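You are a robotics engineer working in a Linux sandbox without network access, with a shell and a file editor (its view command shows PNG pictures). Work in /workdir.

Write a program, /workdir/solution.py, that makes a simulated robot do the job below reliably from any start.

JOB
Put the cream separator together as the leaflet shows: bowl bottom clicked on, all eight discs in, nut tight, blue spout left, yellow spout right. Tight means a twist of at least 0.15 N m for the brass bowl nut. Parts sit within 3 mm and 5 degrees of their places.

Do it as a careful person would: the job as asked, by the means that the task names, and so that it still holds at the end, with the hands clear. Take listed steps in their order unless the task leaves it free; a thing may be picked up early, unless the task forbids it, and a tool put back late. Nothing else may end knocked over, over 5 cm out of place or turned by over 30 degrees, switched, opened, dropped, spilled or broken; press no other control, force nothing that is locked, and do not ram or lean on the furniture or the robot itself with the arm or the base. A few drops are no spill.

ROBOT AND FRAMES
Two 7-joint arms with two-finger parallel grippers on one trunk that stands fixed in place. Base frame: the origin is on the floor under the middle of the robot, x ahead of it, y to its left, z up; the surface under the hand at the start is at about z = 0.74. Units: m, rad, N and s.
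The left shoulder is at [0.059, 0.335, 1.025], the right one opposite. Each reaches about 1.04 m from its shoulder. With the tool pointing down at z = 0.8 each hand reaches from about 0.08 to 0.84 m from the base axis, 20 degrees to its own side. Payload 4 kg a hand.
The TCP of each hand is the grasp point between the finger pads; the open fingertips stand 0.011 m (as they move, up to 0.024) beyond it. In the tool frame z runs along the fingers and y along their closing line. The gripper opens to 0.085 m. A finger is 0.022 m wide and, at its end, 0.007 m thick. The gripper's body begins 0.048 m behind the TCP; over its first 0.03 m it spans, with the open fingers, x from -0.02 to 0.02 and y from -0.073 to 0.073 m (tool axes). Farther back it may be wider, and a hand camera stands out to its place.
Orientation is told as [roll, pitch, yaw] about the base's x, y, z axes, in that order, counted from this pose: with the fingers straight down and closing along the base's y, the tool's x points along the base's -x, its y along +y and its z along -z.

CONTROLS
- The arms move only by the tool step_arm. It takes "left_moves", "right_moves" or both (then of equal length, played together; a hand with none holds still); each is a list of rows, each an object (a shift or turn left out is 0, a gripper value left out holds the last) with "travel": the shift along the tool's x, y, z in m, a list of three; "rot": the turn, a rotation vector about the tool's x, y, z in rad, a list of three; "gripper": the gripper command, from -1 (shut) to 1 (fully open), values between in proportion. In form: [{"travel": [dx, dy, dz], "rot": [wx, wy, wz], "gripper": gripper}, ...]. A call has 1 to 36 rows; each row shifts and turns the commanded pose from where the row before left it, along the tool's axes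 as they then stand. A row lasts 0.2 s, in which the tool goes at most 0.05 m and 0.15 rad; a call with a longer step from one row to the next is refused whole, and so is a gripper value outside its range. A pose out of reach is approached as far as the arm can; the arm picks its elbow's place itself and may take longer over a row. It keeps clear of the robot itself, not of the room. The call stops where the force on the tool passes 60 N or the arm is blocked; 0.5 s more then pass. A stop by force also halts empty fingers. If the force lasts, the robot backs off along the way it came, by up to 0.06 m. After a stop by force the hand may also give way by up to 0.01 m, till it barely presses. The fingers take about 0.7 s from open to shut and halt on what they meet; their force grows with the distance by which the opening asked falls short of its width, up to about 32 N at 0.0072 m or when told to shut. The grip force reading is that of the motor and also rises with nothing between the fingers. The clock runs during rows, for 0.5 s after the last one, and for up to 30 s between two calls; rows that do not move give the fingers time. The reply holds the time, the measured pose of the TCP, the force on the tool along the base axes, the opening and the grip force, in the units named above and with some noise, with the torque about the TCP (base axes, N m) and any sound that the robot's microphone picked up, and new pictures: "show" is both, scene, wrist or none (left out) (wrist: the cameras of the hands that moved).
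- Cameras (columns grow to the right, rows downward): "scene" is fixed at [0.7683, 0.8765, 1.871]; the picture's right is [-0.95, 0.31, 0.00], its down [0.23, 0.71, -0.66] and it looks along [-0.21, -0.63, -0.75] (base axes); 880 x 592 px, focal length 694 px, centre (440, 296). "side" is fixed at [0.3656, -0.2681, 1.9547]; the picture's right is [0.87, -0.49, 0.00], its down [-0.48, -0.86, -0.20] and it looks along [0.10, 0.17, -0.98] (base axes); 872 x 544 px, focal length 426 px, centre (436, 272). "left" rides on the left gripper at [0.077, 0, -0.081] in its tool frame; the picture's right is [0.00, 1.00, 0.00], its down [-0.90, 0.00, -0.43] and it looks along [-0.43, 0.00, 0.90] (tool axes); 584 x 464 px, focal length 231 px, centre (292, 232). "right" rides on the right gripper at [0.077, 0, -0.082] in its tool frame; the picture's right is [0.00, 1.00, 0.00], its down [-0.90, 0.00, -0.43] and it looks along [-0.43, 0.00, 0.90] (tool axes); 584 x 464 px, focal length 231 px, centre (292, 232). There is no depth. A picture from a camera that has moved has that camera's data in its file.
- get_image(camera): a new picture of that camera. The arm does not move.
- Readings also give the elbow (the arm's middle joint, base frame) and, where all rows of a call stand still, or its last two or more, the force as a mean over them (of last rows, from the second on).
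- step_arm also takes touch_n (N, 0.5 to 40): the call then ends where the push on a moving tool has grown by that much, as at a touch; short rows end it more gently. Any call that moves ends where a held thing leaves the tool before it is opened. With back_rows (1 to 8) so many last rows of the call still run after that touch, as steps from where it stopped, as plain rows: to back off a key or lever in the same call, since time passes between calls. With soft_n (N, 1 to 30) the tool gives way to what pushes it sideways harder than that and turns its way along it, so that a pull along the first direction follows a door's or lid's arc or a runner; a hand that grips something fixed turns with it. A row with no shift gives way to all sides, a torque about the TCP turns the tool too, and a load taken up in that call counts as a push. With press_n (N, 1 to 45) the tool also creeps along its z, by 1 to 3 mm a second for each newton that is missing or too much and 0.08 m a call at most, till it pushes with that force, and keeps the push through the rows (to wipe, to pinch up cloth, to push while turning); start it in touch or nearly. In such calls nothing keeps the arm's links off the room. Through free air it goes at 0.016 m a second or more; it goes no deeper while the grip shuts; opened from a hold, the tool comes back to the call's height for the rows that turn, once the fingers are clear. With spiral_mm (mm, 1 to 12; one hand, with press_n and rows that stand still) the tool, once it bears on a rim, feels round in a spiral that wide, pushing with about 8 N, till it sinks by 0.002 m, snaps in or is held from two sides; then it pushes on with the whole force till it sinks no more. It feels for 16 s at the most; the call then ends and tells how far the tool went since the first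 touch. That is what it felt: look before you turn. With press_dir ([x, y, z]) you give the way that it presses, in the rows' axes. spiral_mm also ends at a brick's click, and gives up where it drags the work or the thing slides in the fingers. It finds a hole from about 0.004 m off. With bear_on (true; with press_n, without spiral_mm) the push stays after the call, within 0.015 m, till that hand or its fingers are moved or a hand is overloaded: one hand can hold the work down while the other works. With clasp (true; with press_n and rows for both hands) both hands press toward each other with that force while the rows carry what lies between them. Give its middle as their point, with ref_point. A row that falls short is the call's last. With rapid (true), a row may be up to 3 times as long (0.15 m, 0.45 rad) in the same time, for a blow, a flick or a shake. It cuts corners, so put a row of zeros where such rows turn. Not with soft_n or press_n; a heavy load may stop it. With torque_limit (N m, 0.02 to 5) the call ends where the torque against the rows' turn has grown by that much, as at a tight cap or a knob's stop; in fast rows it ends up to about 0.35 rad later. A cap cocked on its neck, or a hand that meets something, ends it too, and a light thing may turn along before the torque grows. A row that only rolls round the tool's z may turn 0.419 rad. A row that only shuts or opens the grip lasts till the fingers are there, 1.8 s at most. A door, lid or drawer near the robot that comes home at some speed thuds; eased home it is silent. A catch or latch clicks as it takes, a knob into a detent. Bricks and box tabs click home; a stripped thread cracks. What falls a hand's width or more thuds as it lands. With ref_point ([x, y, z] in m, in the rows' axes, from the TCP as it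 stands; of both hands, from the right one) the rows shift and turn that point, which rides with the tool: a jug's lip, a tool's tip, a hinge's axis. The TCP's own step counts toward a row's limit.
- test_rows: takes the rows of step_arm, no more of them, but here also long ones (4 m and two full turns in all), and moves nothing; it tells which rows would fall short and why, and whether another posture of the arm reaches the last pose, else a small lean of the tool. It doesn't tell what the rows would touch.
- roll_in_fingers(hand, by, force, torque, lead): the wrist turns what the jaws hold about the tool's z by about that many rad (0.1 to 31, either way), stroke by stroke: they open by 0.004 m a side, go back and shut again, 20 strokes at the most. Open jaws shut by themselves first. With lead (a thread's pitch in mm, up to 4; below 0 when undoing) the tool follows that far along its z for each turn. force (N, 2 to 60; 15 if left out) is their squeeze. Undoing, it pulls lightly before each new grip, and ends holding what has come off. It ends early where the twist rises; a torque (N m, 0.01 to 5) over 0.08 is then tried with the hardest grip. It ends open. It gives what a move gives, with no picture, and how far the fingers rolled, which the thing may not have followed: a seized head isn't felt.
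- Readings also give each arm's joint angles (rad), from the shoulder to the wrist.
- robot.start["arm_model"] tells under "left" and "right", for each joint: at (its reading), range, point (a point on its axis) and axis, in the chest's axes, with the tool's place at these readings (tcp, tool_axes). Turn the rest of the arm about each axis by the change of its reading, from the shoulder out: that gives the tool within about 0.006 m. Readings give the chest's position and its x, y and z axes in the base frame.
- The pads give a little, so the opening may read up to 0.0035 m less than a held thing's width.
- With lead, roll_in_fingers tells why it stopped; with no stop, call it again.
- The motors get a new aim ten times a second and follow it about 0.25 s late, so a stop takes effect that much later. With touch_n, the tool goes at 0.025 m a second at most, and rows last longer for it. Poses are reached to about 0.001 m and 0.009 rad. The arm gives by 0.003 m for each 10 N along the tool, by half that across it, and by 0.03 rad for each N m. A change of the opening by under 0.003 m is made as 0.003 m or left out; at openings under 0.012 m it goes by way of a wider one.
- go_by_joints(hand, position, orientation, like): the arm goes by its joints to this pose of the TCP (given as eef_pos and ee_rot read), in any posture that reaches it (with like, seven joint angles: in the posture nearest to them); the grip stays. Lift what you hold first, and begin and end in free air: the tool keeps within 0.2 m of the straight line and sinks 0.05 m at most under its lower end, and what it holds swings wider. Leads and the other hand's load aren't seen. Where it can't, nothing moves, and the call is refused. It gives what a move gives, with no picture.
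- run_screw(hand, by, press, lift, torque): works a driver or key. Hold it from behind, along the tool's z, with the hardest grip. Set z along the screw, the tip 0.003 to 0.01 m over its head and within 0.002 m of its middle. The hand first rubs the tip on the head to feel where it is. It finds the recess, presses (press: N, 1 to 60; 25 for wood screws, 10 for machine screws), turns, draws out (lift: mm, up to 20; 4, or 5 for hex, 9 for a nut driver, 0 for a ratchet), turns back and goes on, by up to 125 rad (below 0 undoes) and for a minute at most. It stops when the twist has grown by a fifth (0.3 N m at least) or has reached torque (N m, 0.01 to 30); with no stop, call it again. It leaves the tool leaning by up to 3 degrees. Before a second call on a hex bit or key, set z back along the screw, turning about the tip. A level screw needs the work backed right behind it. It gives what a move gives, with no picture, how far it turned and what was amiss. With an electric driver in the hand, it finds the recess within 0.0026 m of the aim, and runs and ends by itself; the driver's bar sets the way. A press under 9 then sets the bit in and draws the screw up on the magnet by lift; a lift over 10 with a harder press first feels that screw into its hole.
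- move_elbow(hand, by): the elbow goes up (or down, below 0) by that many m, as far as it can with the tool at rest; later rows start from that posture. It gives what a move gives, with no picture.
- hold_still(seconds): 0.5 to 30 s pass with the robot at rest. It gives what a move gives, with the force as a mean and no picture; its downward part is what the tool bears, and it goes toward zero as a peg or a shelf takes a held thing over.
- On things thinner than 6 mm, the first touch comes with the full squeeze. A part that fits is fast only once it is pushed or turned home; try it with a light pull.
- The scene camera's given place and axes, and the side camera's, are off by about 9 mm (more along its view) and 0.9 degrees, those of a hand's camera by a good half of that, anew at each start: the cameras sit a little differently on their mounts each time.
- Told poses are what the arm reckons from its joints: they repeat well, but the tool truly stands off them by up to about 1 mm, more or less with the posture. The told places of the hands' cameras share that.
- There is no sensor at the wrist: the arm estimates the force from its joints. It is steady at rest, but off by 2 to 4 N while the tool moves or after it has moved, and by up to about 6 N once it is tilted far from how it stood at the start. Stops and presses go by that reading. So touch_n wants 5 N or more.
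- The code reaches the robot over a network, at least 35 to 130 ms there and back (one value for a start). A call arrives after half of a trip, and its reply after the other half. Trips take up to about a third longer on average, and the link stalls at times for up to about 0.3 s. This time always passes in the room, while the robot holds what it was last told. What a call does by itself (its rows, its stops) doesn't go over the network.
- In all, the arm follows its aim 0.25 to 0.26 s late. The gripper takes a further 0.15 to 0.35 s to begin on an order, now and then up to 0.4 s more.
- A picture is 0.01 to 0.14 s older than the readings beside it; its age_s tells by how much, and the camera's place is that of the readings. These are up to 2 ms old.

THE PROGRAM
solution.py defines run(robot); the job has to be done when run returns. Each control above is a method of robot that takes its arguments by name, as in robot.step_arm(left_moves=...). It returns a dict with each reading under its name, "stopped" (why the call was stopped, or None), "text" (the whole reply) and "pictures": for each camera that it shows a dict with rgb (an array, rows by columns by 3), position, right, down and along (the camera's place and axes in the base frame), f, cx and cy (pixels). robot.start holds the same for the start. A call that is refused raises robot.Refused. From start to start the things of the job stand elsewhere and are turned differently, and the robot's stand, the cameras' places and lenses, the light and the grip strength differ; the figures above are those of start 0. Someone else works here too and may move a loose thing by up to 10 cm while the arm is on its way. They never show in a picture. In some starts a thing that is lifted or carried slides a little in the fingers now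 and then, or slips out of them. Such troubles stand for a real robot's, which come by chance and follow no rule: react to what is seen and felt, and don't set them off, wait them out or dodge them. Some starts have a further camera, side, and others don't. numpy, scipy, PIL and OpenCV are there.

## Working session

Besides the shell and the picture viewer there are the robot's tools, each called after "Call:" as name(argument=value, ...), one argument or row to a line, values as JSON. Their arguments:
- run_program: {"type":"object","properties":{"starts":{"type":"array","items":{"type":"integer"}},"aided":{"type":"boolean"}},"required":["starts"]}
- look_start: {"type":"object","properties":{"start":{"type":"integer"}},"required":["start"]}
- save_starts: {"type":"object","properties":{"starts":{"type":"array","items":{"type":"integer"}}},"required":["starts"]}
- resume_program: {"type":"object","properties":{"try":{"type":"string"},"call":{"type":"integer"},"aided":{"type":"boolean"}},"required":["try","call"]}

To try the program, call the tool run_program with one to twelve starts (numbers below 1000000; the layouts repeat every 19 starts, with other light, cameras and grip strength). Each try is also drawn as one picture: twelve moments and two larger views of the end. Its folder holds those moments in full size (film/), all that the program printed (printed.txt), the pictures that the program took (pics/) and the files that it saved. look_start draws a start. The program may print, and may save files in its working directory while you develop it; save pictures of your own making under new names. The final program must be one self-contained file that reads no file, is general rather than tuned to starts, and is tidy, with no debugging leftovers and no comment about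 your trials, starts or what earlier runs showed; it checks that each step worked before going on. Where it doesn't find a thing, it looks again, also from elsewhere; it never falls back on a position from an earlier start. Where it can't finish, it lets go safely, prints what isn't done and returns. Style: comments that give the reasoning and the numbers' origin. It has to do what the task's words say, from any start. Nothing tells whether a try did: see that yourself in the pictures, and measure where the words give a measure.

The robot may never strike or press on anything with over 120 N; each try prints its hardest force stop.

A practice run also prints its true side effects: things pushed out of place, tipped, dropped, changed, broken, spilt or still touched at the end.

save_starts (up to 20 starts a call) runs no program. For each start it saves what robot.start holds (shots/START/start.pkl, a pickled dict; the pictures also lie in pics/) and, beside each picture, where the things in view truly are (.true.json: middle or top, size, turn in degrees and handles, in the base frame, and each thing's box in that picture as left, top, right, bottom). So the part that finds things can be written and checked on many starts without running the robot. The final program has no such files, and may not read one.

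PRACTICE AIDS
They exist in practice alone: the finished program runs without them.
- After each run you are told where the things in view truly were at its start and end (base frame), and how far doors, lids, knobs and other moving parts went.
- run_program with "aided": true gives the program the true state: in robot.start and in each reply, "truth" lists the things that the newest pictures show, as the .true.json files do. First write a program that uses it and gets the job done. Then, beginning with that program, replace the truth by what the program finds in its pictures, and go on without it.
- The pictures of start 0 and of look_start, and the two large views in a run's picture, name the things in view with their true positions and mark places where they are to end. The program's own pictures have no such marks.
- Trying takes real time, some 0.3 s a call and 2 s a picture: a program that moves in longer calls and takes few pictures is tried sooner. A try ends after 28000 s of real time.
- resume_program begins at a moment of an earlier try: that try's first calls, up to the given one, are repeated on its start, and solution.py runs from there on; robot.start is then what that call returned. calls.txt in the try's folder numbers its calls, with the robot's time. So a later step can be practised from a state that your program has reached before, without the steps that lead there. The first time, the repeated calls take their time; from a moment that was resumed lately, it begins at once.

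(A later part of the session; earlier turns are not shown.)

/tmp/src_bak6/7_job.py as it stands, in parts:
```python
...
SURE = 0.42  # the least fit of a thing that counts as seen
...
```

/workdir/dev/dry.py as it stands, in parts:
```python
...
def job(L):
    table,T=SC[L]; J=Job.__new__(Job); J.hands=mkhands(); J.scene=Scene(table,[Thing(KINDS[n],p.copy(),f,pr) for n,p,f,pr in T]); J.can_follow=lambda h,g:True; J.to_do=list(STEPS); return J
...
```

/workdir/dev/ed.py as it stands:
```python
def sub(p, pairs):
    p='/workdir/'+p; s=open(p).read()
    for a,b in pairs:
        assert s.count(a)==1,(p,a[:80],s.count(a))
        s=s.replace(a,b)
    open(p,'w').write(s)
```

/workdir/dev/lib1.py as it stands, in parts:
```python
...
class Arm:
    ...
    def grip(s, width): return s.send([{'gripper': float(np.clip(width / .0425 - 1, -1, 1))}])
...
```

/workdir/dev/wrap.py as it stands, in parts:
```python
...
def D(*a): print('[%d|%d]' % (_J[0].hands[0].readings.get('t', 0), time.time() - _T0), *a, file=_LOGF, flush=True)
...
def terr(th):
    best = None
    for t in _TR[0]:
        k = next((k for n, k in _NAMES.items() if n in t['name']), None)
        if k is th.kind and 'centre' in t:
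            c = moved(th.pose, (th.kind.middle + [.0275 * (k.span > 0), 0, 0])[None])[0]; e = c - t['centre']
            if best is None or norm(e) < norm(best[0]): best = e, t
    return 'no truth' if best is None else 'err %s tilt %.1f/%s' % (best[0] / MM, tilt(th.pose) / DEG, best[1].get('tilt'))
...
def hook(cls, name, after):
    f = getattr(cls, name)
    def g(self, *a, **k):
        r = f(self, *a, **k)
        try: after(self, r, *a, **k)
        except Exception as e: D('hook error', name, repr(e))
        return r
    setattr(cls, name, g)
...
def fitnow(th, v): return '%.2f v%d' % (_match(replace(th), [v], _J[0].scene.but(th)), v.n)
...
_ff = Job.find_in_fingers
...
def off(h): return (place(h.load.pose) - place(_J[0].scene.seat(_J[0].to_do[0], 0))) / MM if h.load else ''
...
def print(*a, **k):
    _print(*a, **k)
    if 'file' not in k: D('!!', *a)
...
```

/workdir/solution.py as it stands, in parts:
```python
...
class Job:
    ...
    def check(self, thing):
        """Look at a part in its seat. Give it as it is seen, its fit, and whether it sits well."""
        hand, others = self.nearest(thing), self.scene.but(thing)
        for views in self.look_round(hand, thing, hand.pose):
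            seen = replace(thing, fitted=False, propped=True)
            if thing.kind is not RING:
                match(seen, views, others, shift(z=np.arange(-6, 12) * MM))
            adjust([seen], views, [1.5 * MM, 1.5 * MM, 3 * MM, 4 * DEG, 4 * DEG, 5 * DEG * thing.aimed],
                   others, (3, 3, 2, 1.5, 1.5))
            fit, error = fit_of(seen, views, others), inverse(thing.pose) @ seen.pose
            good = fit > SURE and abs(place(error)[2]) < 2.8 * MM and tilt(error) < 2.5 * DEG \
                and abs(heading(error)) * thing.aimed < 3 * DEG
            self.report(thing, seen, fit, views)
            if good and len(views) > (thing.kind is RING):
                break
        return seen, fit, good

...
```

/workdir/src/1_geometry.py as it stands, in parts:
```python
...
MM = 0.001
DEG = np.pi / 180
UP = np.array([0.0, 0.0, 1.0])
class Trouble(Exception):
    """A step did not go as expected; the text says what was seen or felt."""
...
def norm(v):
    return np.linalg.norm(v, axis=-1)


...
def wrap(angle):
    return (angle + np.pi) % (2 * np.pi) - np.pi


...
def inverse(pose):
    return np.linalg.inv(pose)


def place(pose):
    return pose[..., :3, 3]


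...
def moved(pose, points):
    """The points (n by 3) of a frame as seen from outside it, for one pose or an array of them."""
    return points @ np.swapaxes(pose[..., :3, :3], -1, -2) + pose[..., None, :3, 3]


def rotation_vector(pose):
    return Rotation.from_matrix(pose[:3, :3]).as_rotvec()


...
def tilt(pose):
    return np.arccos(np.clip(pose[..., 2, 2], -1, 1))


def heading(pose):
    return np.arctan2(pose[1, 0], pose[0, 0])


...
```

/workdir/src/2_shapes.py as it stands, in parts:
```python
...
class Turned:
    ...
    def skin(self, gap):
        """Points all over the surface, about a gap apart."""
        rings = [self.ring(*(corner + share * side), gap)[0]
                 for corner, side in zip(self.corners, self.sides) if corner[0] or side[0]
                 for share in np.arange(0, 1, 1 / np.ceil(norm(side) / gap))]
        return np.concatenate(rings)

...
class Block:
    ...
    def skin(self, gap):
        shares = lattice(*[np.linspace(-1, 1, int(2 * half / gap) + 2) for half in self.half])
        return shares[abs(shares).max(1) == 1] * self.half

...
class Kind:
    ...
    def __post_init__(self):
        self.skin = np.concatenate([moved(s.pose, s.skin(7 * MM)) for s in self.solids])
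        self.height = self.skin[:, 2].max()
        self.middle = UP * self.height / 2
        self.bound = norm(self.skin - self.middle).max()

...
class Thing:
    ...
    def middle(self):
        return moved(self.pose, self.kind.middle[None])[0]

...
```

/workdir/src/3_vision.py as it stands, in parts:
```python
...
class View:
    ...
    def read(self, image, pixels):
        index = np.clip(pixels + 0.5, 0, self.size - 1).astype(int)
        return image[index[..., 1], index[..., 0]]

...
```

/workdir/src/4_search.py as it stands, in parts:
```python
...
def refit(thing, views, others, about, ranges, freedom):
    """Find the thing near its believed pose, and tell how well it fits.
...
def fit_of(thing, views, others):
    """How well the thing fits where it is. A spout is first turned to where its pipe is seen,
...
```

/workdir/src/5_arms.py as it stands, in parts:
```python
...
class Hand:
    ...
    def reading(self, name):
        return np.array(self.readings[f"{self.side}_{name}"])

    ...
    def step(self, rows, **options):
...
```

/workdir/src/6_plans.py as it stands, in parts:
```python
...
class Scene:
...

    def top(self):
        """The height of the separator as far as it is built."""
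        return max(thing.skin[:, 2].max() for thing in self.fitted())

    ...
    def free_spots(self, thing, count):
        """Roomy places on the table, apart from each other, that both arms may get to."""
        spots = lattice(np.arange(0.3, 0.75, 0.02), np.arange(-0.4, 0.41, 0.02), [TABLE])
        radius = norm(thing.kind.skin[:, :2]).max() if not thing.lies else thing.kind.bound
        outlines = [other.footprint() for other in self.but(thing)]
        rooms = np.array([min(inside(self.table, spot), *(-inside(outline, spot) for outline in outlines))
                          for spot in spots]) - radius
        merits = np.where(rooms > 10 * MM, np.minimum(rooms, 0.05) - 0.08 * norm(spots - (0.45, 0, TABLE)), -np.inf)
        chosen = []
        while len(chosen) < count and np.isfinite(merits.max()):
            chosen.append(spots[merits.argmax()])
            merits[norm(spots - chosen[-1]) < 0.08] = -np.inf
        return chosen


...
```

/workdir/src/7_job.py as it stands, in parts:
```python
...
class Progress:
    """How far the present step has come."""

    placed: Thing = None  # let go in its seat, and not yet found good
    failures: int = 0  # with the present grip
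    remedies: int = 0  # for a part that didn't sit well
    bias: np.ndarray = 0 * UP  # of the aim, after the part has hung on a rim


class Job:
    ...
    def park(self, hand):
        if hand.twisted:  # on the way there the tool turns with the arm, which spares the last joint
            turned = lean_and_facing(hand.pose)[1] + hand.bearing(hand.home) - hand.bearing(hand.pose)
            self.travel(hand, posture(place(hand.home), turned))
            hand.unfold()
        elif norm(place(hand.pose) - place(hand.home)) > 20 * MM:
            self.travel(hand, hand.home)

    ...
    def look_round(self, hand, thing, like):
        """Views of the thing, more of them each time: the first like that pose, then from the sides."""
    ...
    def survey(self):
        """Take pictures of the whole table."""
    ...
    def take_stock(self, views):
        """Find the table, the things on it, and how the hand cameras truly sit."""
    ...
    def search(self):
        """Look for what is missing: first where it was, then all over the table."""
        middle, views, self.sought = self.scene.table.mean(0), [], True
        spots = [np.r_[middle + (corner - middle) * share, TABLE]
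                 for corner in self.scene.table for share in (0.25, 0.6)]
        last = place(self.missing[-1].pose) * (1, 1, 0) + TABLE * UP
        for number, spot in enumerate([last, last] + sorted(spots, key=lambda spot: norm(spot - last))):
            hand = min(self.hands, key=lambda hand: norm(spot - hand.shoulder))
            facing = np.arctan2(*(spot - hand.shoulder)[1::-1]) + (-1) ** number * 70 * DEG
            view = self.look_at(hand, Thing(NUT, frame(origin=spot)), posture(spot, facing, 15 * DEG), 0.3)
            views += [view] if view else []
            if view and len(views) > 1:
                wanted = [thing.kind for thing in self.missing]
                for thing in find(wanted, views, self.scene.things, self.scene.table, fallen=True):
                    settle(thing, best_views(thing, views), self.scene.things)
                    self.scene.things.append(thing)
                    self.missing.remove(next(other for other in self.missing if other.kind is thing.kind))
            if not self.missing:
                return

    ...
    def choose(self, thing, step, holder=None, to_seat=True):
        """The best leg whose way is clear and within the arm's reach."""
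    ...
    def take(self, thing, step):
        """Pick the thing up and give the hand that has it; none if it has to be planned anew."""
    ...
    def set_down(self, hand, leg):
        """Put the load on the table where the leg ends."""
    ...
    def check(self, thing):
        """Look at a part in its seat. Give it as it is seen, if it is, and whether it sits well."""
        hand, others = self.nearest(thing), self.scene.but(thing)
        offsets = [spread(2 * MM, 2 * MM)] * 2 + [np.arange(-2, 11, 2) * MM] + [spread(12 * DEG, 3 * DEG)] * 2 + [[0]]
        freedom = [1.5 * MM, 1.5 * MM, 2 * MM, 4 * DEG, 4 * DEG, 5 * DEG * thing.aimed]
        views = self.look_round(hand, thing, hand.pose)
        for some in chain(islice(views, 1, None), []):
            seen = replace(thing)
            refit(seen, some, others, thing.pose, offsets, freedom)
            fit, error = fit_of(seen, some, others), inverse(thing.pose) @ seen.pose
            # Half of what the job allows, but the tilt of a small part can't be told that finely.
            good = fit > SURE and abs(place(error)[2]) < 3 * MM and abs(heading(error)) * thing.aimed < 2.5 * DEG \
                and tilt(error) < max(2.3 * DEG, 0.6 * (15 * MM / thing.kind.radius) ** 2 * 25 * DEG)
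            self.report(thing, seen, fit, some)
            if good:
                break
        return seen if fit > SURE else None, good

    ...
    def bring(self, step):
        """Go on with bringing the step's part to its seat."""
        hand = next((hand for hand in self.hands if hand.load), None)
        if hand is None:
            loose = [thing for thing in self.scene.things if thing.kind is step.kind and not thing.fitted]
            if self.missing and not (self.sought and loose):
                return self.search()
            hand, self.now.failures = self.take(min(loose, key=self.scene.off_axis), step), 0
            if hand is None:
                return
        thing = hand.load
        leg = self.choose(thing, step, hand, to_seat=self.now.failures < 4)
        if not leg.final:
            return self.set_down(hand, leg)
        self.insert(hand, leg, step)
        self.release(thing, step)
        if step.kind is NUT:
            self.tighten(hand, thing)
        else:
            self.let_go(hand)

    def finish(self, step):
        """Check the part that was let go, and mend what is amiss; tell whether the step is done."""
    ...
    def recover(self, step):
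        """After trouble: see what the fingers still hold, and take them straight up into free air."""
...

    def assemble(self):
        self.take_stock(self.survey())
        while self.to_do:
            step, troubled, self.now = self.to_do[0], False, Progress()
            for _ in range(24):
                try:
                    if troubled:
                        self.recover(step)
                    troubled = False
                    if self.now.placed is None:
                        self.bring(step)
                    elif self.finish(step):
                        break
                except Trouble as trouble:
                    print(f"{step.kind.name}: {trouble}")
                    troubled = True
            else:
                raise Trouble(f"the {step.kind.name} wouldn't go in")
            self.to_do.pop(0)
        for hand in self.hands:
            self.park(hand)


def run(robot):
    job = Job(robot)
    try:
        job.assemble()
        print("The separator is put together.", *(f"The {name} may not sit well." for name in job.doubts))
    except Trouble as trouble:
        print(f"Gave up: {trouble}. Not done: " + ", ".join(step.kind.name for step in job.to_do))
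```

```bash
cd /workdir; cat dev/wrap.py dev/an.sh dev/build.sh dev/dry.py dev/pl.py dev/rv.py dev/bh.py
```

```text
# ===== dev wrapper =====
import pickle, time, traceback, sys
np.set_printoptions(precision=1, suppress=True, linewidth=200)
_LOGF = open('dev.txt', 'w'); _T0 = time.time(); _V = []; _J = []
def D(*a): print('[%d|%d]' % (_J[0].hands[0].readings.get('t', 0), time.time() - _T0), *a, file=_LOGF, flush=True)
def desc(p):
    l, f = lean_and_facing(p); return '(%.3f,%.3f,%.3f f%d l%d)' % (*place(p), f / DEG, norm(l) / DEG)
_NAMES = {'rubber ring': RING, 'top disc': TOP_DISC, 'separator disc': DISC, 'hood': HOOD, 'blue': BLUE, 'yellow': YELLOW, 'chamber': CHAMBER, 'red float': FLOAT, 'tank': TANK, 'nut': NUT, 'plug': PLUG, 'bottom': BOTTOM}
_TR = [[]]
def terr(th):
    best = None
    for t in _TR[0]:
        k = next((k for n, k in _NAMES.items() if n in t['name']), None)
        if k is th.kind and 'centre' in t:
            c = moved(th.pose, (th.kind.middle + [.0275 * (k.span > 0), 0, 0])[None])[0]; e = c - t['centre']
            if best is None or norm(e) < norm(best[0]): best = e, t
    return 'no truth' if best is None else 'err %s tilt %.1f/%s' % (best[0] / MM, tilt(th.pose) / DEG, best[1].get('tilt'))
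_look = Hand.look
def look(self):
    r = self.robot.get_image(camera=self.side); _TR[0] = r.get('truth', []); p = r['pictures'][self.side]
    v = View(p, self); v.n = len(_V)
    _V.append(dict(side=self.side, picture=dict(p, rgb=cv2.imencode('.png', p['rgb'])[1]), st={k: x for k, x in self.readings.items() if k.startswith(self.side)}, truth=_TR[0], by=sys._getframe(1).f_code.co_name + '<' + sys._getframe(2).f_code.co_name,
                   things=[(t.kind.name, t.pose.copy(), t.fitted, t is self.load) for t in (_J[0].scene.things if _J[0].scene else [])], mount=self.mount, camera=self.camera, brown=self.brown))
    return v
Hand.look = look
def hook(cls, name, after):
    f = getattr(cls, name)
    def g(self, *a, **k):
        r = f(self, *a, **k)
        try: after(self, r, *a, **k)
        except Exception as e: D('hook error', name, repr(e))
        return r
    setattr(cls, name, g)
_match = match; _M = [0]
def match(*a, **k):
    _M[0] = _match(*a, **k); _M[1:] = [a[0].pose.copy()]; return _M[0]
def fitnow(th, v): return '%.2f v%d' % (_match(replace(th), [v], _J[0].scene.but(th)), v.n)
hook(Job, 'take_stock', lambda s, r, v: D('survey', [(place(h.mount) / MM, rotation_vector(h.mount) / DEG * 10) for h in s.hands], 'missing', [t.kind.name for t in s.missing], 'propped', [t.kind.name for t in s.scene.things if t.propped], 'base', place(s.scene.fitted()[0].pose) / MM, 'n', len(s.scene.things)))
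hook(Job, 'choose', lambda s, r, th, st, holder=None, to_seat=True: D('  held' if holder else th.kind.name.upper(), r.hand.side, 'c%.1f' % r.cost, desc(r.start), desc(r.end), 'seat' if r.final else 'STOP'))
hook(Job, 'inspect', lambda s, r, h, th, like: D('  inspect v%d' % (len(_V) - 1), terr(th)))
_ff = Job.find_in_fingers
def ff(s, h, v):
    a = inverse(h.grip.pose); m = h.load.kind.middle[None]
    try: _ff(s, h, v)
    finally:
        b = inverse(h.grip.pose)
        D('  fingers', fitnow(h.load, v), terr(h.load), 'op %.1f' % (h.opening / MM), 'chg', (moved(b, m) - moved(a, m))[0] / MM, '%.1f' % (norm(rotation_vector(b @ inverse(a))) / DEG))
Job.find_in_fingers = ff
_fh = Job.find_host
def fh(s, v, st):
    b = place(s.scene.fitted()[0].pose).copy(); _fh(s, v, st); a = place(s.scene.fitted()[0].pose); D('  host %.2f' % _M[0], 'moved', (a - b)[:2] / MM, 'at', a[:2] / MM)
Job.find_host = fh
def off(h): return (place(h.load.pose) - place(_J[0].scene.seat(_J[0].to_do[0], 0))) / MM if h.load else ''
hook(Job, 'lower', lambda s, r, h, *a: D('  lower', 'TOUCH' if r else '', off(h), h.reading('wrist_force')))
hook(Job, 'feel_in', lambda s, r, h, *a: D('  SPIRAL', off(h), h.readings['stopped'] and h.readings['stopped'][:70]))
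Job.report = lambda s, th, seen, fit, views: D('  check%d %.2f v%d' % (len(views), fit, len(_V) - 1), 'off', (seen.middle - th.middle) / MM, 'tilt %.1f' % (tilt(seen.pose) / DEG), 'turn %d' % (wrap(heading(seen.pose) - heading(th.pose)) / DEG) * int(th.aimed), 'seat', terr(th))
hook(Job, 'search', lambda s, r: D('  FOUND', [(t.kind.name, t.middle / MM, round(tilt(t.pose) / DEG), t.propped) for t in s.scene.things[-1:]]))
hook(Job, 'nudge', lambda s, r, *a: D('  NUDGE'))
hook(Job, 'click', lambda s, r, *a: D('  click'))
def why(s, g):
    poses = s.path(g); poses = poses[np.unique(np.linspace(0, len(poses) - 1, 37).round().astype(int))]
    try: return s.robot.test_rows(**{s.side + '_moves': rows_between(poses)})['text'].replace('\n', ' ')[:170]
    except Exception as e: return repr(e)[:150]
hook(Hand, 'can_follow', lambda s, r, g: r or D('  CANNOT', s.side, desc(g[0]), desc(g[-1]), why(s, g)))
def noted(s, r, reply, aim=None):
    x = [l[:150] for l in reply['text'].split('\n') if l.startswith(('heard', 'fingers rolled')) or ('stopped' in l and 'as was asked' not in l and 'sank' not in l)]
    if x: D('    ', x)
hook(Hand, 'note', noted)
_print = print
def print(*a, **k):
    _print(*a, **k)
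    if 'file' not in k: D('!!', *a)
_glide = Hand.glide; _E = []
def glide(s, *g, **k):
    d = norm(place(g[-1]) - place(s.pose)); r = _glide(s, *g, **k); e = inverse(g[-1]) @ s.pose
    if not r: _E.append((d / MM, norm(place(e)) / MM, norm(rotation_vector(e)) / DEG))
    return r
Hand.glide = glide
_init = Job.__init__
def init(s, robot): _init(s, robot); _J.append(s)
Job.__init__ = init
_run = run
def run(robot):
    try: _run(robot)
    except BaseException: D(traceback.format_exc()); _print(traceback.format_exc()[-150:])
    finally:
        for r in _V: r['mount'] = next(h.mount for h in _J[0].hands if h.side == r['side'])
        pickle.dump(_V, open('views.pkl', 'wb')); pickle.dump(_E, open('errs.pkl', 'wb'))
#!/bin/sh
# anomalies of runs: an.sh 020 [width]
for d in /workdir/runs/$1*; do echo "== $(basename $d) $(grep '^\[' $d/dev.txt | tail -1 | cut -d' ' -f1)"
awk '/^\[[0-9|]*\] [A-Z]/{cur=$2 $3} /!!|NUDGE|CANNOT|SPIRAL|STOP|FOUND|heard|Error|hook error|stopped:/ && !/heard: snap|torque asked/{ $1=$1; print cur ": " $0}' $d/dev.txt | uniq -f2 | cut -c1-${2:-190} | head -${3:-14}; done
#!/bin/sh
# usage: build.sh [dev [extra.py]]
cd /workdir
cat src/[1-9]_*.py > solution.py
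if [ "$1" = dev ]; then cat dev/wrap.py $2 >> solution.py; fi
python3 -m py_compile solution.py && rm -rf __pycache__
"""dry run of the planner over the recorded layouts: dry.py [layouts]"""
exec(open('/workdir/dev/pl.py').read())
SC=pickle.load(open('/workdir/dev/scenes.pkl','rb'))
def job(L):
    table,T=SC[L]; J=Job.__new__(Job); J.hands=mkhands(); J.scene=Scene(table,[Thing(KINDS[n],p.copy(),f,pr) for n,p,f,pr in T]); J.can_follow=lambda h,g:True; J.to_do=list(STEPS); return J
def dry(J,step,thing):
    out=[]
    for _ in range(5):
        try: leg=J.choose(thing,step)
        except Trouble as e: out.append('NONE'); break
        out.append('%s%.1f%s'%(leg.hand.side[0],leg.cost,'' if leg.final else '>'))
        if leg.final: break
        thing.pose=leg.end@inverse(leg.grip.pose); thing.propped=False
    thing.pose=J.scene.seat(step,step.seat); thing.fitted=True
    return ''.join(out)
if __name__=='__main__':
  for L in map(int,sys.argv[1:] or sorted(SC)):
    J=job(L); t0=time.time(); row=[]
    for step in STEPS:
        th=min([t for t in J.scene.things if t.kind is step.kind and not t.fitted],key=J.scene.off_axis)
        r=dry(J,step,th)
        if step.kind is not DISC or len(r)>4: row.append(step.kind.name[-5:].strip()+':'+r)
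    print(L,' '.join(row),'%ds'%(time.time()-t0),flush=True)
"""planner replay"""
exec(open('/workdir/dev/bh.py').read())
def desc(p):
    l, f = lean_and_facing(p); return '(%.3f,%.3f,%.3f f%d l%d)' % (*place(p), f / DEG, norm(l) / DEG)
def mkscene(T):
    b=next(t for t in T if t.kind is BASE); T.sort(key=lambda t:t is not b); x,y=place(b.pose)[:2]
    return Scene(np.float32([(x-.24,y-.635),(x+.435,y-.635),(x+.435,y+.635),(x-.24,y+.635)]),T)
def mkhands(R=None):
    hs=[]
    for s in ('left','right'):
        h=Hand(None,{s+'_ee_rot':[0,0,0],s+'_eef_pos':[0,0,0]},s); h.pose=h.home; h.readings={s+'_joint angles':[0]*7,s+'_opening':.085}; h.camera=R.hands[s].camera if R else None; hs.append(h)
    return hs
def topview(sc,path='/tmp/o.png'):
    im=np.full((800,1400,3),230,np.uint8); f=lambda p:np.c_[700-p[:,1]*1000,1100-p[:,0]*1000].astype(np.int32)
    cv2.polylines(im,[f(sc.table)],True,(0,0,0))
    for t in sc.things:
        p=f(t.footprint()[:,0]); cv2.polylines(im,[p],True,(200,0,0)); cv2.putText(im,t.kind.name[:9],tuple(int(a) for a in p.mean(0)-(25,0)),0,.4,(0,0,0))
    cv2.imwrite(path,cv2.resize(im[100:],None,fx=.7,fy=.7,interpolation=cv2.INTER_AREA))
"""views of real-solution runs"""
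import sys,pickle,glob,time,numpy as np
sys.path.insert(0,'/workdir/dev')
from mont import mont,lab
for f in sorted(glob.glob('/workdir/src/[1-7]_*.py')): exec(compile(open(f).read(),f,'exec'))
np.set_printoptions(precision=1,suppress=True,linewidth=200)
KINDS={k.name:k for k in list(globals().values()) if isinstance(k,Kind)}
class Run:
    def __init__(s,run):
        s.dir=glob.glob(f'/workdir/runs/{run}')[0]; s.L=pickle.load(open(s.dir+'/views.pkl','rb'))
        s.hands={}
        for side in ('left','right'):
            h=s.hands[side]=Hand(None,{side+'_ee_rot':[0,0,0],side+'_eef_pos':[0,0,0]},side); last=[r for r in s.L if r['side']==side]
            if last: h.mount=last[-1]['mount']; h.camera=last[-1]['camera']
    def rgb(s,n): return cv2.imdecode(s.L[n]['picture']['rgb'],1)
    def view(s,n):
        r=s.L[n]; h=s.hands[r['side']]; h.readings=r['st']; h.brown=h.brown
        v=View(dict(r['picture'],rgb=s.rgb(n)),h); v.rgb=s.rgb(n); v.n=n; return v
    def things(s,n):
        out=[]
        for name,pose,fitted,held in s.L[n]['things']:
            t=Thing(KINDS[name],pose.copy(),fitted); t.held=held; out.append(t)
        return out
def over(v,things,sc=2,crop=None,others=None,mask=False,gap=4):
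    im=v.rgb.copy()
    if mask: im[~v.free]=(im[~v.free]*.6+[0,80,0]).astype(np.uint8)
    im=cv2.resize(im,None,fx=sc,fy=sc,interpolation=cv2.INTER_CUBIC)
    for t in things:
        P,n=v.lines(t,[o for o in (others or things) if o is not t],gap)
        for x,y in ((v.project(P)[0]+.5)*sc-.5).round().astype(int): im[max(y-(sc>2),0):y+1,max(x-(sc>2),0):x+1]=(255,0,255)
    if crop is not None: im=im[int(max(crop[1],0)*sc):int(crop[3]*sc),int(max(crop[0],0)*sc):int(crop[2]*sc)]
    return im
def zoom(v,t,size=420,others=None,k=1.05,draw=True):
    u,d=v.project(t.middle); r=min(t.kind.bound*v.focal/d*k,290); sc=size/(2*r)
    return over(v,([t] if draw is True else draw or []),sc,(u[0]-r,u[1]-r,u[0]+r,u[1]+r),others)[:size,:size]
def sheet(ims,cols,path='/tmp/o.png',names=None):
    H=max(i.shape[0] for i in ims); W=max(i.shape[1] for i in ims); rows=-(-len(ims)//cols)
    out=np.zeros((rows*H,cols*W,3),np.uint8)
    for n,i in enumerate(ims):
        y,x=n//cols*H,n%cols*W; out[y:y+i.shape[0],x:x+i.shape[1]]=i
        if names: cv2.putText(out,str(names[n]),(x+3,y+14),0,.45,(255,255,0),1,cv2.LINE_AA)
    cv2.imwrite(path,out[...,::-1])
"""bench: in-hand cases"""
exec(open('/workdir/dev/rv.py').read())
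NAMES = {'rubber ring': RING, 'top disc': TOP_DISC, 'separator disc': DISC, 'hood': HOOD, 'blue': BLUE, 'yellow': YELLOW, 'chamber': CHAMBER, 'red float': FLOAT, 'tank': TANK}
def truth(r,th):
    best=None
    for t in r['truth']:
        k=next((k for n,k in NAMES.items() if n in t['name']),None)
        if k is th.kind and 'centre' in t:
            c=moved(th.pose,(th.kind.middle+[.0275*(k.span>0),0,0])[None])[0]; e=c-t['centre']
            if best is None or norm(e)<norm(best[0]): best=e/MM,t.get('tilt')
    return best
def cases(pat,by,kinds=None):
    for d in sorted(glob.glob('/workdir/runs/'+pat)):
        try: R=Run(d.split('/')[-1])
        except Exception: continue
        for n,r in enumerate(R.L):
            if r['by'].startswith(by):
                T=R.things(n); h=[t for t in T if t.held]
                if h and (kinds is None or h[0].kind in kinds): yield R,n,h[0],without(T,h[0])
```

```bash
cd /workdir; cat > /tmp/e1.py <<'EOF'
exec(open('/workdir/dev/ed.py').read())
sub('src/2_shapes.py',[("""        self.middle = UP * self.height / 2
""","""        self.radius = norm(self.skin[:, :2]).max()
        self.middle = UP * self.height / 2
""")])
sub('src/6_plans.py',[("radius = norm(thing.kind.skin[:, :2]).max() if not thing.lies else thing.kind.bound","radius = thing.kind.bound if thing.lies else thing.kind.radius")])
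sub('src/7_job.py',[
("""    bias: np.ndarray = 0 * UP  # of the aim, after the part has hung on a rim
""","""    searches: int = 0  # that didn't find the part
    bias: tuple = (0, 0, 0)  # of the aim, after the part has hung on a rim
"""),
("""        views = self.look_round(hand, thing, hand.pose)
        for some in chain(islice(views, 1, None), []):
            seen = replace(thing)
            refit(seen, some, others, thing.pose, offsets, freedom)
            fit, error = fit_of(seen, some, others), inverse(thing.pose) @ seen.pose
            # Half of what the job allows, but the tilt of a small part can't be told that finely.
            good = fit > SURE and abs(place(error)[2]) < 3 * MM and abs(heading(error)) * thing.aimed < 2.5 * DEG \\
                and tilt(error) < max(2.3 * DEG, 0.6 * (15 * MM / thing.kind.radius) ** 2 * 25 * DEG)
            self.report(thing, seen, fit, some)
            if good:
                break
""","""        for views in self.look_round(hand, thing, hand.pose):
            seen = replace(thing)
            refit(seen, views, others, thing.pose, offsets, freedom)
            fit, error = fit_of(seen, views, others), inverse(thing.pose) @ seen.pose
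            # The angles are half of what the job allows. A small part's tilt can't be told that
            # finely, but it can't tilt without standing high.
            good = fit > SURE and norm(place(error)) < 3 * MM and abs(heading(error)) * thing.aimed < 2.5 * DEG \\
                and (tilt(error) < 2.5 * DEG or thing.kind.radius < 28 * MM)
            self.report(thing, seen, fit, views)
            if good and len(views) > 1:  # one view hides a tilt toward the camera
                break
"""),
("""            loose = [thing for thing in self.scene.things if thing.kind is step.kind and not thing.fitted]
            if self.missing and not (self.sought and loose):
                return self.search()
""","""            loose = [thing for thing in self.scene.things if thing.kind is step.kind and not thing.fitted]
            if self.missing and not (self.sought and loose):
                self.now.searches += self.sought
                return self.search()
"""),
("""            facing = np.arctan2(*(spot - hand.shoulder)[1::-1]) + (-1) ** number * 70 * DEG
""","""            aside = (-1) ** number * (70 - 45 * self.now.searches) * DEG  # each search sees it anew
            facing = np.arctan2(*(spot - hand.shoulder)[1::-1]) + aside
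"""),
("""    def assemble(self):
        self.take_stock(self.survey())
        while self.to_do:
            step, troubled, self.now = self.to_do[0], False, Progress()
            for _ in range(24):
                try:
                    if troubled:
                        self.recover(step)
                    troubled = False
                    if self.now.placed is None:
                        self.bring(step)
                    elif self.finish(step):
                        break
                except Trouble as trouble:
                    print(f"{step.kind.name}: {trouble}")
                    troubled = True
            else:
                raise Trouble(f"the {step.kind.name} wouldn't go in")
            self.to_do.pop(0)
        for hand in self.hands:
            self.park(hand)
""","""    def do(self, step):
        troubled, self.now = False, Progress()
        for _ in range(30):
            if self.now.searches > 2:
                raise Trouble(f"the {step.kind.name} isn't to be found")
            try:
                if troubled:
                    self.recover(step)
                troubled = False
                if self.now.placed is None:
                    self.bring(step)
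                elif self.finish(step):
                    return
            except Trouble as trouble:
                print(f"{step.kind.name}: {trouble}")
                troubled = True
        raise Trouble(f"the {step.kind.name} wouldn't go in")

    def assemble(self):
        self.take_stock(self.survey())
        while self.to_do:
            self.do(self.to_do[0])
            self.to_do.pop(0)

    def leave(self):
        \"\"\"Put down whatever is still held, and take the hands away.\"\"\"
        for hand in sorted(self.hands, key=lambda hand: hand.load is None) if self.scene else ():
            try:
                if hand.load is not None:
                    self.set_down(hand, self.choose(hand.load, self.to_do[0], hand, to_seat=False))
                self.park(hand)
            except Trouble as trouble:
                print(f"The {hand.side} hand stays where it is: {trouble}")
"""),
("""join(step.kind.name for step in job.to_do))""","""join(step.kind.name for step in job.to_do))
    job.leave()"""),
])
sub('dev/wrap.py',[
("""_ff = Job.find_in_fingers
def ff(s, h, v):
    a = inverse(h.grip.pose); m = h.load.kind.middle[None]
    try: _ff(s, h, v)
    finally:
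        b = inverse(h.grip.pose)
        D('  fingers', fitnow(h.load, v), terr(h.load), 'op %.1f' % (h.opening / MM), 'chg', (moved(b, m) - moved(a, m))[0] / MM, '%.1f' % (norm(rotation_vector(b @ inverse(a))) / DEG))
Job.find_in_fingers = ff""","""_ff = Job.seen_in_fingers
def ff(s, h, v):
    a = inverse(h.grip.pose); m = h.load.kind.middle[None]
    r = _ff(s, h, v); b = inverse(h.grip.pose)
    D('  fingers' if r else '  UNSEEN', fitnow(h.load, v), terr(h.load), 'op %.1f' % (h.opening / MM), 'chg', (moved(b, m) - moved(a, m))[0] / MM, '%.1f' % (norm(rotation_vector(b @ inverse(a))) / DEG))
    return r
Job.seen_in_fingers = ff"""),
("""hook(Job, 'feel_in', lambda s, r, h, *a: D('  SPIRAL', off(h), h.readings['stopped'] and h.readings['stopped'][:70]))""",
"""hook(Hand, 'step', lambda h, r, *a, **k: 'spiral_mm' in k and D('  SPIRAL', off(h), r[:70]))
hook(Hand, 'unfold', lambda h, r: _J[0].scene and D('  UNFOLD', h.side, h.reading('joint angles')))
hook(Job, 'set_down', lambda s, r, *a: D('  set down'))"""),
])
sub('dev/an.sh',[("NUDGE|CANNOT","NUDGE|UNSEEN|CANNOT")])
EOF
python3 /tmp/e1.py; cat dev/ed.py; dev/build.sh dev && timeout 550 python3 dev/dry.py 0 1 2 3 4 5 6 7 8; nproc
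```

```text
def sub(p, pairs):
    p='/workdir/'+p; s=open(p).read()
    for a,b in pairs:
        assert s.count(a)==1,(p,a[:80],s.count(a))
        s=s.replace(a,b)
    open(p,'w').write(s)
0 ottom:r2.8 ring:l0.5 disc:l0.8 hood:r0.8 nut:r0.3 spout:r0.0 spout:r0.0 amber:r0.3 float:r3.0 tank:r0.0 plug:r0.3 6s
1 ottom:r0.6 ring:r0.5 disc:r0.5 hood:l0.7 nut:r0.0 spout:r0.0 spout:r0.0 amber:r0.0 float:r0.0 tank:r0.0 plug:l1.3 7s
2 ottom:r2.1 ring:l0.5 disc:l0.6 hood:l0.8 nut:l1.6>r0.0 spout:r0.0 spout:r0.0 amber:r0.6 float:r1.4 tank:r0.0 plug:r0.3 6s
3 ottom:r0.8 ring:l0.5 disc:l0.5 hood:l0.5 nut:l0.4 spout:l0.3 spout:r0.3 amber:r0.1 float:r0.6 tank:r0.6 plug:r0.9 7s
4 ottom:l0.0 ring:l0.5 disc:l0.1 hood:l0.2 nut:l0.0 spout:r0.1 spout:r0.0 amber:r0.0 float:r0.2 tank:r0.0 plug:l2.8>l0.3 13s
5 ottom:r1.9 ring:l0.5 disc:l0.5 hood:l0.5 nut:r0.5 spout:r0.0 spout:r0.1 amber:r0.3 float:r0.5 tank:r0.0 plug:r0.3 7s
6 ottom:l0.0 ring:l0.6 disc:l0.1 hood:l0.1 nut:r0.0 spout:r0.4 spout:r0.2 amber:r0.0 float:r0.1 tank:r0.0 plug:r0.3 8s
7 ottom:r1.0 ring:l0.5 disc:l0.1 hood:l0.2 nut:l0.0 spout:l0.3 spout:r0.4 amber:r0.3 float:r3.1>l0.0 tank:r0.0 plug:r0.2 11s
8 ottom:l0.8 ring:r0.6 disc:l0.2 hood:l0.4 nut:l0.0 spout:r0.0 spout:r0.0 amber:r0.0 float:r0.0 tank:r0.0 plug:l1.0 7s
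2
```

```bash
cd /workdir; cat > /tmp/e2.py <<'EOF'
exec(open('/workdir/dev/ed.py').read())
sub('src/7_job.py',[
("""            loose = [thing for thing in self.scene.things if thing.kind is step.kind and not thing.fitted]
            if self.missing and not (self.sought and loose):
                self.now.searches += self.sought
                return self.search()
            hand, self.now.failures = self.take(min(loose, key=self.scene.off_axis), step), 0
""","""            if self.missing and not (self.sought and self.scene.loose(step.kind)):
                self.search()
                self.now.searches += not self.scene.loose(step.kind)
                return
            thing = min(self.scene.loose(step.kind), key=self.scene.off_axis)
            hand, self.now.failures = self.take(thing, step), 0
"""),])
sub('src/6_plans.py',[("""    def top(self):
""","""    def loose(self, kind):
        return [thing for thing in self.things if thing.kind is kind and not thing.fitted]

    def top(self):
""")])
EOF
python3 /tmp/e2.py; dev/build.sh dev && timeout 550 python3 dev/dry.py 10 11 12 13 14 15 16 17 18
```

```text
10 ottom:l1.3 ring:l0.6 disc:l0.1 hood:l0.1 nut:l0.0 spout:l0.0 spout:r0.2 amber:r0.0 float:r0.3 tank:r0.0 plug:l1.7 10s
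11 ottom:r1.5 ring:l0.5 disc:l0.5 hood:l0.5 nut:l0.3 spout:l0.2 spout:r0.4 amber:r0.1 float:r0.6 tank:r0.1 plug:l0.6 7s
12 ottom:l0.7 ring:l0.5 disc:l0.2 hood:l0.4 nut:r0.0 spout:r0.0 spout:r0.4 amber:r0.0 float:r0.1 tank:r0.0 plug:l3.3>r0.0 18s
13 ottom:l2.2 ring:l0.5 disc:l0.1 hood:l0.6 nut:l0.0 spout:r0.0 spout:r0.0 amber:r0.0 float:r0.1 tank:r0.0 plug:r0.2 8s
14 ottom:r1.5 ring:l0.5 disc:l0.8 hood:r0.7 nut:r0.0 spout:r0.0 spout:r0.3 amber:r0.4 float:r0.6 tank:r0.0 plug:r0.3 5s
15 ottom:r1.2 ring:l0.5 disc:l0.1 hood:l0.2 nut:l0.0 spout:l0.4 spout:r0.0 amber:r0.2 float:r0.0 tank:r0.0 plug:r3.2>r0.3 14s
16 ottom:r2.7 ring:l0.5 disc:l0.5 hood:r0.8 nut:r0.1 spout:r0.4 spout:r0.0 amber:r0.0 float:r0.0 tank:r0.1 plug:r2.2 9s
17 ottom:l0.0 ring:l0.5 disc:l0.1 hood:l0.1 nut:l0.0 spout:l0.0 spout:r0.1 amber:r0.2 float:r0.6 tank:r0.0 plug:l0.3 8s
18 ottom:l0.1 ring:l0.5 disc:l0.5 hood:l0.8 nut:l0.3 spout:l0.3 spout:r0.4 amber:r0.6 float:r0.3 tank:r0.1 plug:r1.4 6s
```

Call:
run_program(
  starts=[47,39],
  aided=true,
)

```text
start 47: the program ran to its end; ended at 954 s after 630 calls; force stops 0; side effects: none; picture: runs/023_start47/film.png
truly, at the start (base frame, m): red rubber ring middle [0.692, 0.381, 0.742], turned 15.0 degrees; separator disc middle [0.474, 0.017, 0.753], turned 17.0 degrees; separator disc middle [0.409, 0.114, 0.753], turned -52.0 degrees; separator disc middle [0.401, 0.228, 0.753], turned -108.0 degrees; separator disc middle [0.413, 0.324, 0.753], turned -90.0 degrees; separator disc middle [0.599, 0.097, 0.753], turned -108.0 degrees; separator disc middle [0.501, 0.128, 0.753], turned -94.0 degrees; separator disc middle [0.494, 0.225, 0.753], turned -90.0 degrees; separator disc middle [0.496, 0.31, 0.753], turned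 -91.0 degrees; white top disc middle [0.717, 0.198, 0.758], turned -34.0 degrees; separator bowl hood middle [0.444, 0.417, 0.784], turned 18.0 degrees; blue skim spout middle [0.456, -0.255, 0.786], turned -84.0 degrees; yellow cream spout middle [0.488, -0.46, 0.756], turned 36.0 degrees; white float chamber middle [0.635, -0.265, 0.76], turned 7.0 degrees; red float middle [0.697, -0.15, 0.75], turned -14.0 degrees; steel milk tank middle [0.699, -0.538, 0.773], turned -167.0 degrees
truly, at the end (base frame, m): red rubber ring middle [0.588, -0.081, 0.817], turned -33.0 degrees; separator disc middle [0.587, -0.081, 0.83], turned 16.0 degrees; separator disc middle [0.589, -0.08, 0.848], turned -51.0 degrees; separator disc middle [0.588, -0.08, 0.859], turned -114.0 degrees; separator disc middle [0.588, -0.081, 0.871], turned -90.0 degrees; separator disc middle [0.588, -0.08, 0.836], turned -100.0 degrees; separator disc middle [0.588, -0.081, 0.842], turned -94.0 degrees; separator disc middle [0.588, -0.08, 0.853], turned -90.0 degrees; separator disc middle [0.588, -0.08, 0.865], turned -121.0 degrees; white top disc middle [0.588, -0.08, 0.882], turned -92.0 degrees; separator bowl hood middle [0.588, -0.08, 0.864], turned -13.0 degrees; blue skim spout middle [0.456, -0.255, 0.786], turned -84.0 degrees; yellow cream spout middle [0.488, -0.46, 0.756], turned 36.0 degrees; white float chamber middle [0.635, -0.265, 0.76], turned 7.0 degrees; red float middle [0.836, -0.404, 0.75], turned 16.0 degrees; steel milk tank middle [0.699, -0.538, 0.773], turned -167.0 degrees
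nut: the nut didn't get tight: the grip shut on nothing
nut: the nut didn't get tight: the jaws are shut, and hold nothing
nut: the nut didn't get tight: the grip shut on nothing
nut: the nut didn't get tight: the grip shut on nothing
nut: the nut didn't get tight: the grip shut on nothing
nut: the nut didn't get tight: the grip shut on nothing
nut: the nut didn't get tight: the grip shut on nothing
nut: the nut didn't get tight: the grip shut on nothing
nut: the nut didn't get tight: the grip shut on nothing
nut: the nut didn't get tight: the grip shut on nothing
nut: the nut didn't get tight: the jaws are shut, and hold nothing
nut: stopped in row 1 (right hand): the held thing left the tool; the commanded pose is now the measured one
nut: the nut didn't get tight: the grip shut on nothing
nut: the nut didn't get tight: the grip shut on nothing
nut: the nut didn't get tight: the grip shut on nothing
nut: the nut didn't get tight: the grip shut on nothing
nut: the nut didn't get tight: the grip shut on nothing
nut: the nut didn't get tight: the grip shut on nothing
nut: the nut didn't get tight: the grip shut on nothing
nut: the nut didn't get tight: the grip shut on nothing
nut: the nut didn't get tight: the grip shut on nothing
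nut: the nut didn't get tight: the grip shut on nothing
nut: the nut didn't get tight: the grip shut on nothing
nut: the nut didn't get tight: the grip shut on nothing
nut: the nut didn't get tight: the grip shut on nothing
nut: the nut didn't get tight: the jaws are shut, and hold nothing
nut: the nut didn't get tight: the grip shut on nothing
nut: the nut didn't get tight: the grip shut on nothing
nut: the nut didn't get tight: the grip shut on nothing
nut: the nut didn't get tight: the grip shut on nothing
Gave up: the nut wouldn't go in. Not done: nut, blue spout, yellow spout, float chamber, float, tank, plug

start 39: the program ran to its end; ended at 1309 s after 845 calls; force stops 0; side effects: none; picture: runs/023_start39/film.png
truly, at the start (base frame, m): red rubber ring middle [0.52, 0.374, 0.742], turned 166.0 degrees; separator disc middle [0.39, -0.07, 0.753], turned -86.0 degrees; separator disc middle [0.417, 0.018, 0.753], turned -77.0 degrees; separator disc middle [0.391, 0.144, 0.753], turned -2.0 degrees; separator disc middle [0.398, 0.256, 0.753], turned -158.0 degrees; separator disc middle [0.51, -0.015, 0.753], turned -92.0 degrees; separator disc middle [0.514, 0.096, 0.753], turned -93.0 degrees; separator disc middle [0.505, 0.181, 0.753], turned -90.0 degrees; separator disc middle [0.503, 0.263, 0.753], turned -90.0 degrees; white top disc middle [0.633, 0.123, 0.758], turned -89.0 degrees; separator bowl hood middle [0.704, 0.245, 0.784], turned 95.0 degrees; blue skim spout middle [0.439, -0.368, 0.786], turned -86.0 degrees; yellow cream spout middle [0.454, -0.577, 0.756], turned -48.0 degrees; white float chamber middle [0.731, -0.245, 0.76], turned -73.0 degrees; red float middle [0.578, -0.32, 0.75], turned -68.0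 degrees; steel milk tank middle [0.703, -0.47, 0.773], turned -145.0 degrees
truly, at the end (base frame, m): red rubber ring middle [0.588, -0.131, 0.817], turned 152.0 degrees; separator disc middle [0.588, -0.13, 0.836], turned -88.0 degrees; separator disc middle [0.588, -0.13, 0.842], turned -77.0 degrees; separator disc middle [0.588, -0.13, 0.859], turned 1.0 degrees; separator disc middle [0.588, -0.13, 0.871], turned -38.0 degrees; separator disc middle [0.588, -0.13, 0.83], turned -97.0 degrees; separator disc middle [0.588, -0.13, 0.848], turned -99.0 degrees; separator disc middle [0.588, -0.13, 0.853], turned -89.0 degrees; separator disc middle [0.588, -0.13, 0.865], turned -134.0 degrees; white top disc middle [0.588, -0.13, 0.882], turned -89.0 degrees; separator bowl hood middle [0.588, -0.13, 0.864], turned 50.0 degrees; blue skim spout middle [0.59, -0.102, 0.846], turned -91.0 degrees; yellow cream spout middle [0.59, -0.156, 0.902], turned -89.0 degrees; white float chamber middle [0.588, -0.129, 0.932], turned -29.0 degrees; red float middle [0.588, -0.129, 0.935], turned -68.0 degrees; steel milk tank middle [0.587, -0.13, 0.979], turned -101.0 degrees
disc: the disc has been moved
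disc: stopped in row 15 (right hand): the held thing left the tool; the commanded pose is now the measured one
disc: not where it was: disc
disc: not where it was: disc
disc: not where it was: disc
disc: stopped in row 1 (right hand): the held thing left the tool; the commanded pose is now the measured one
The separator is put together. The nut may not sit well.
```

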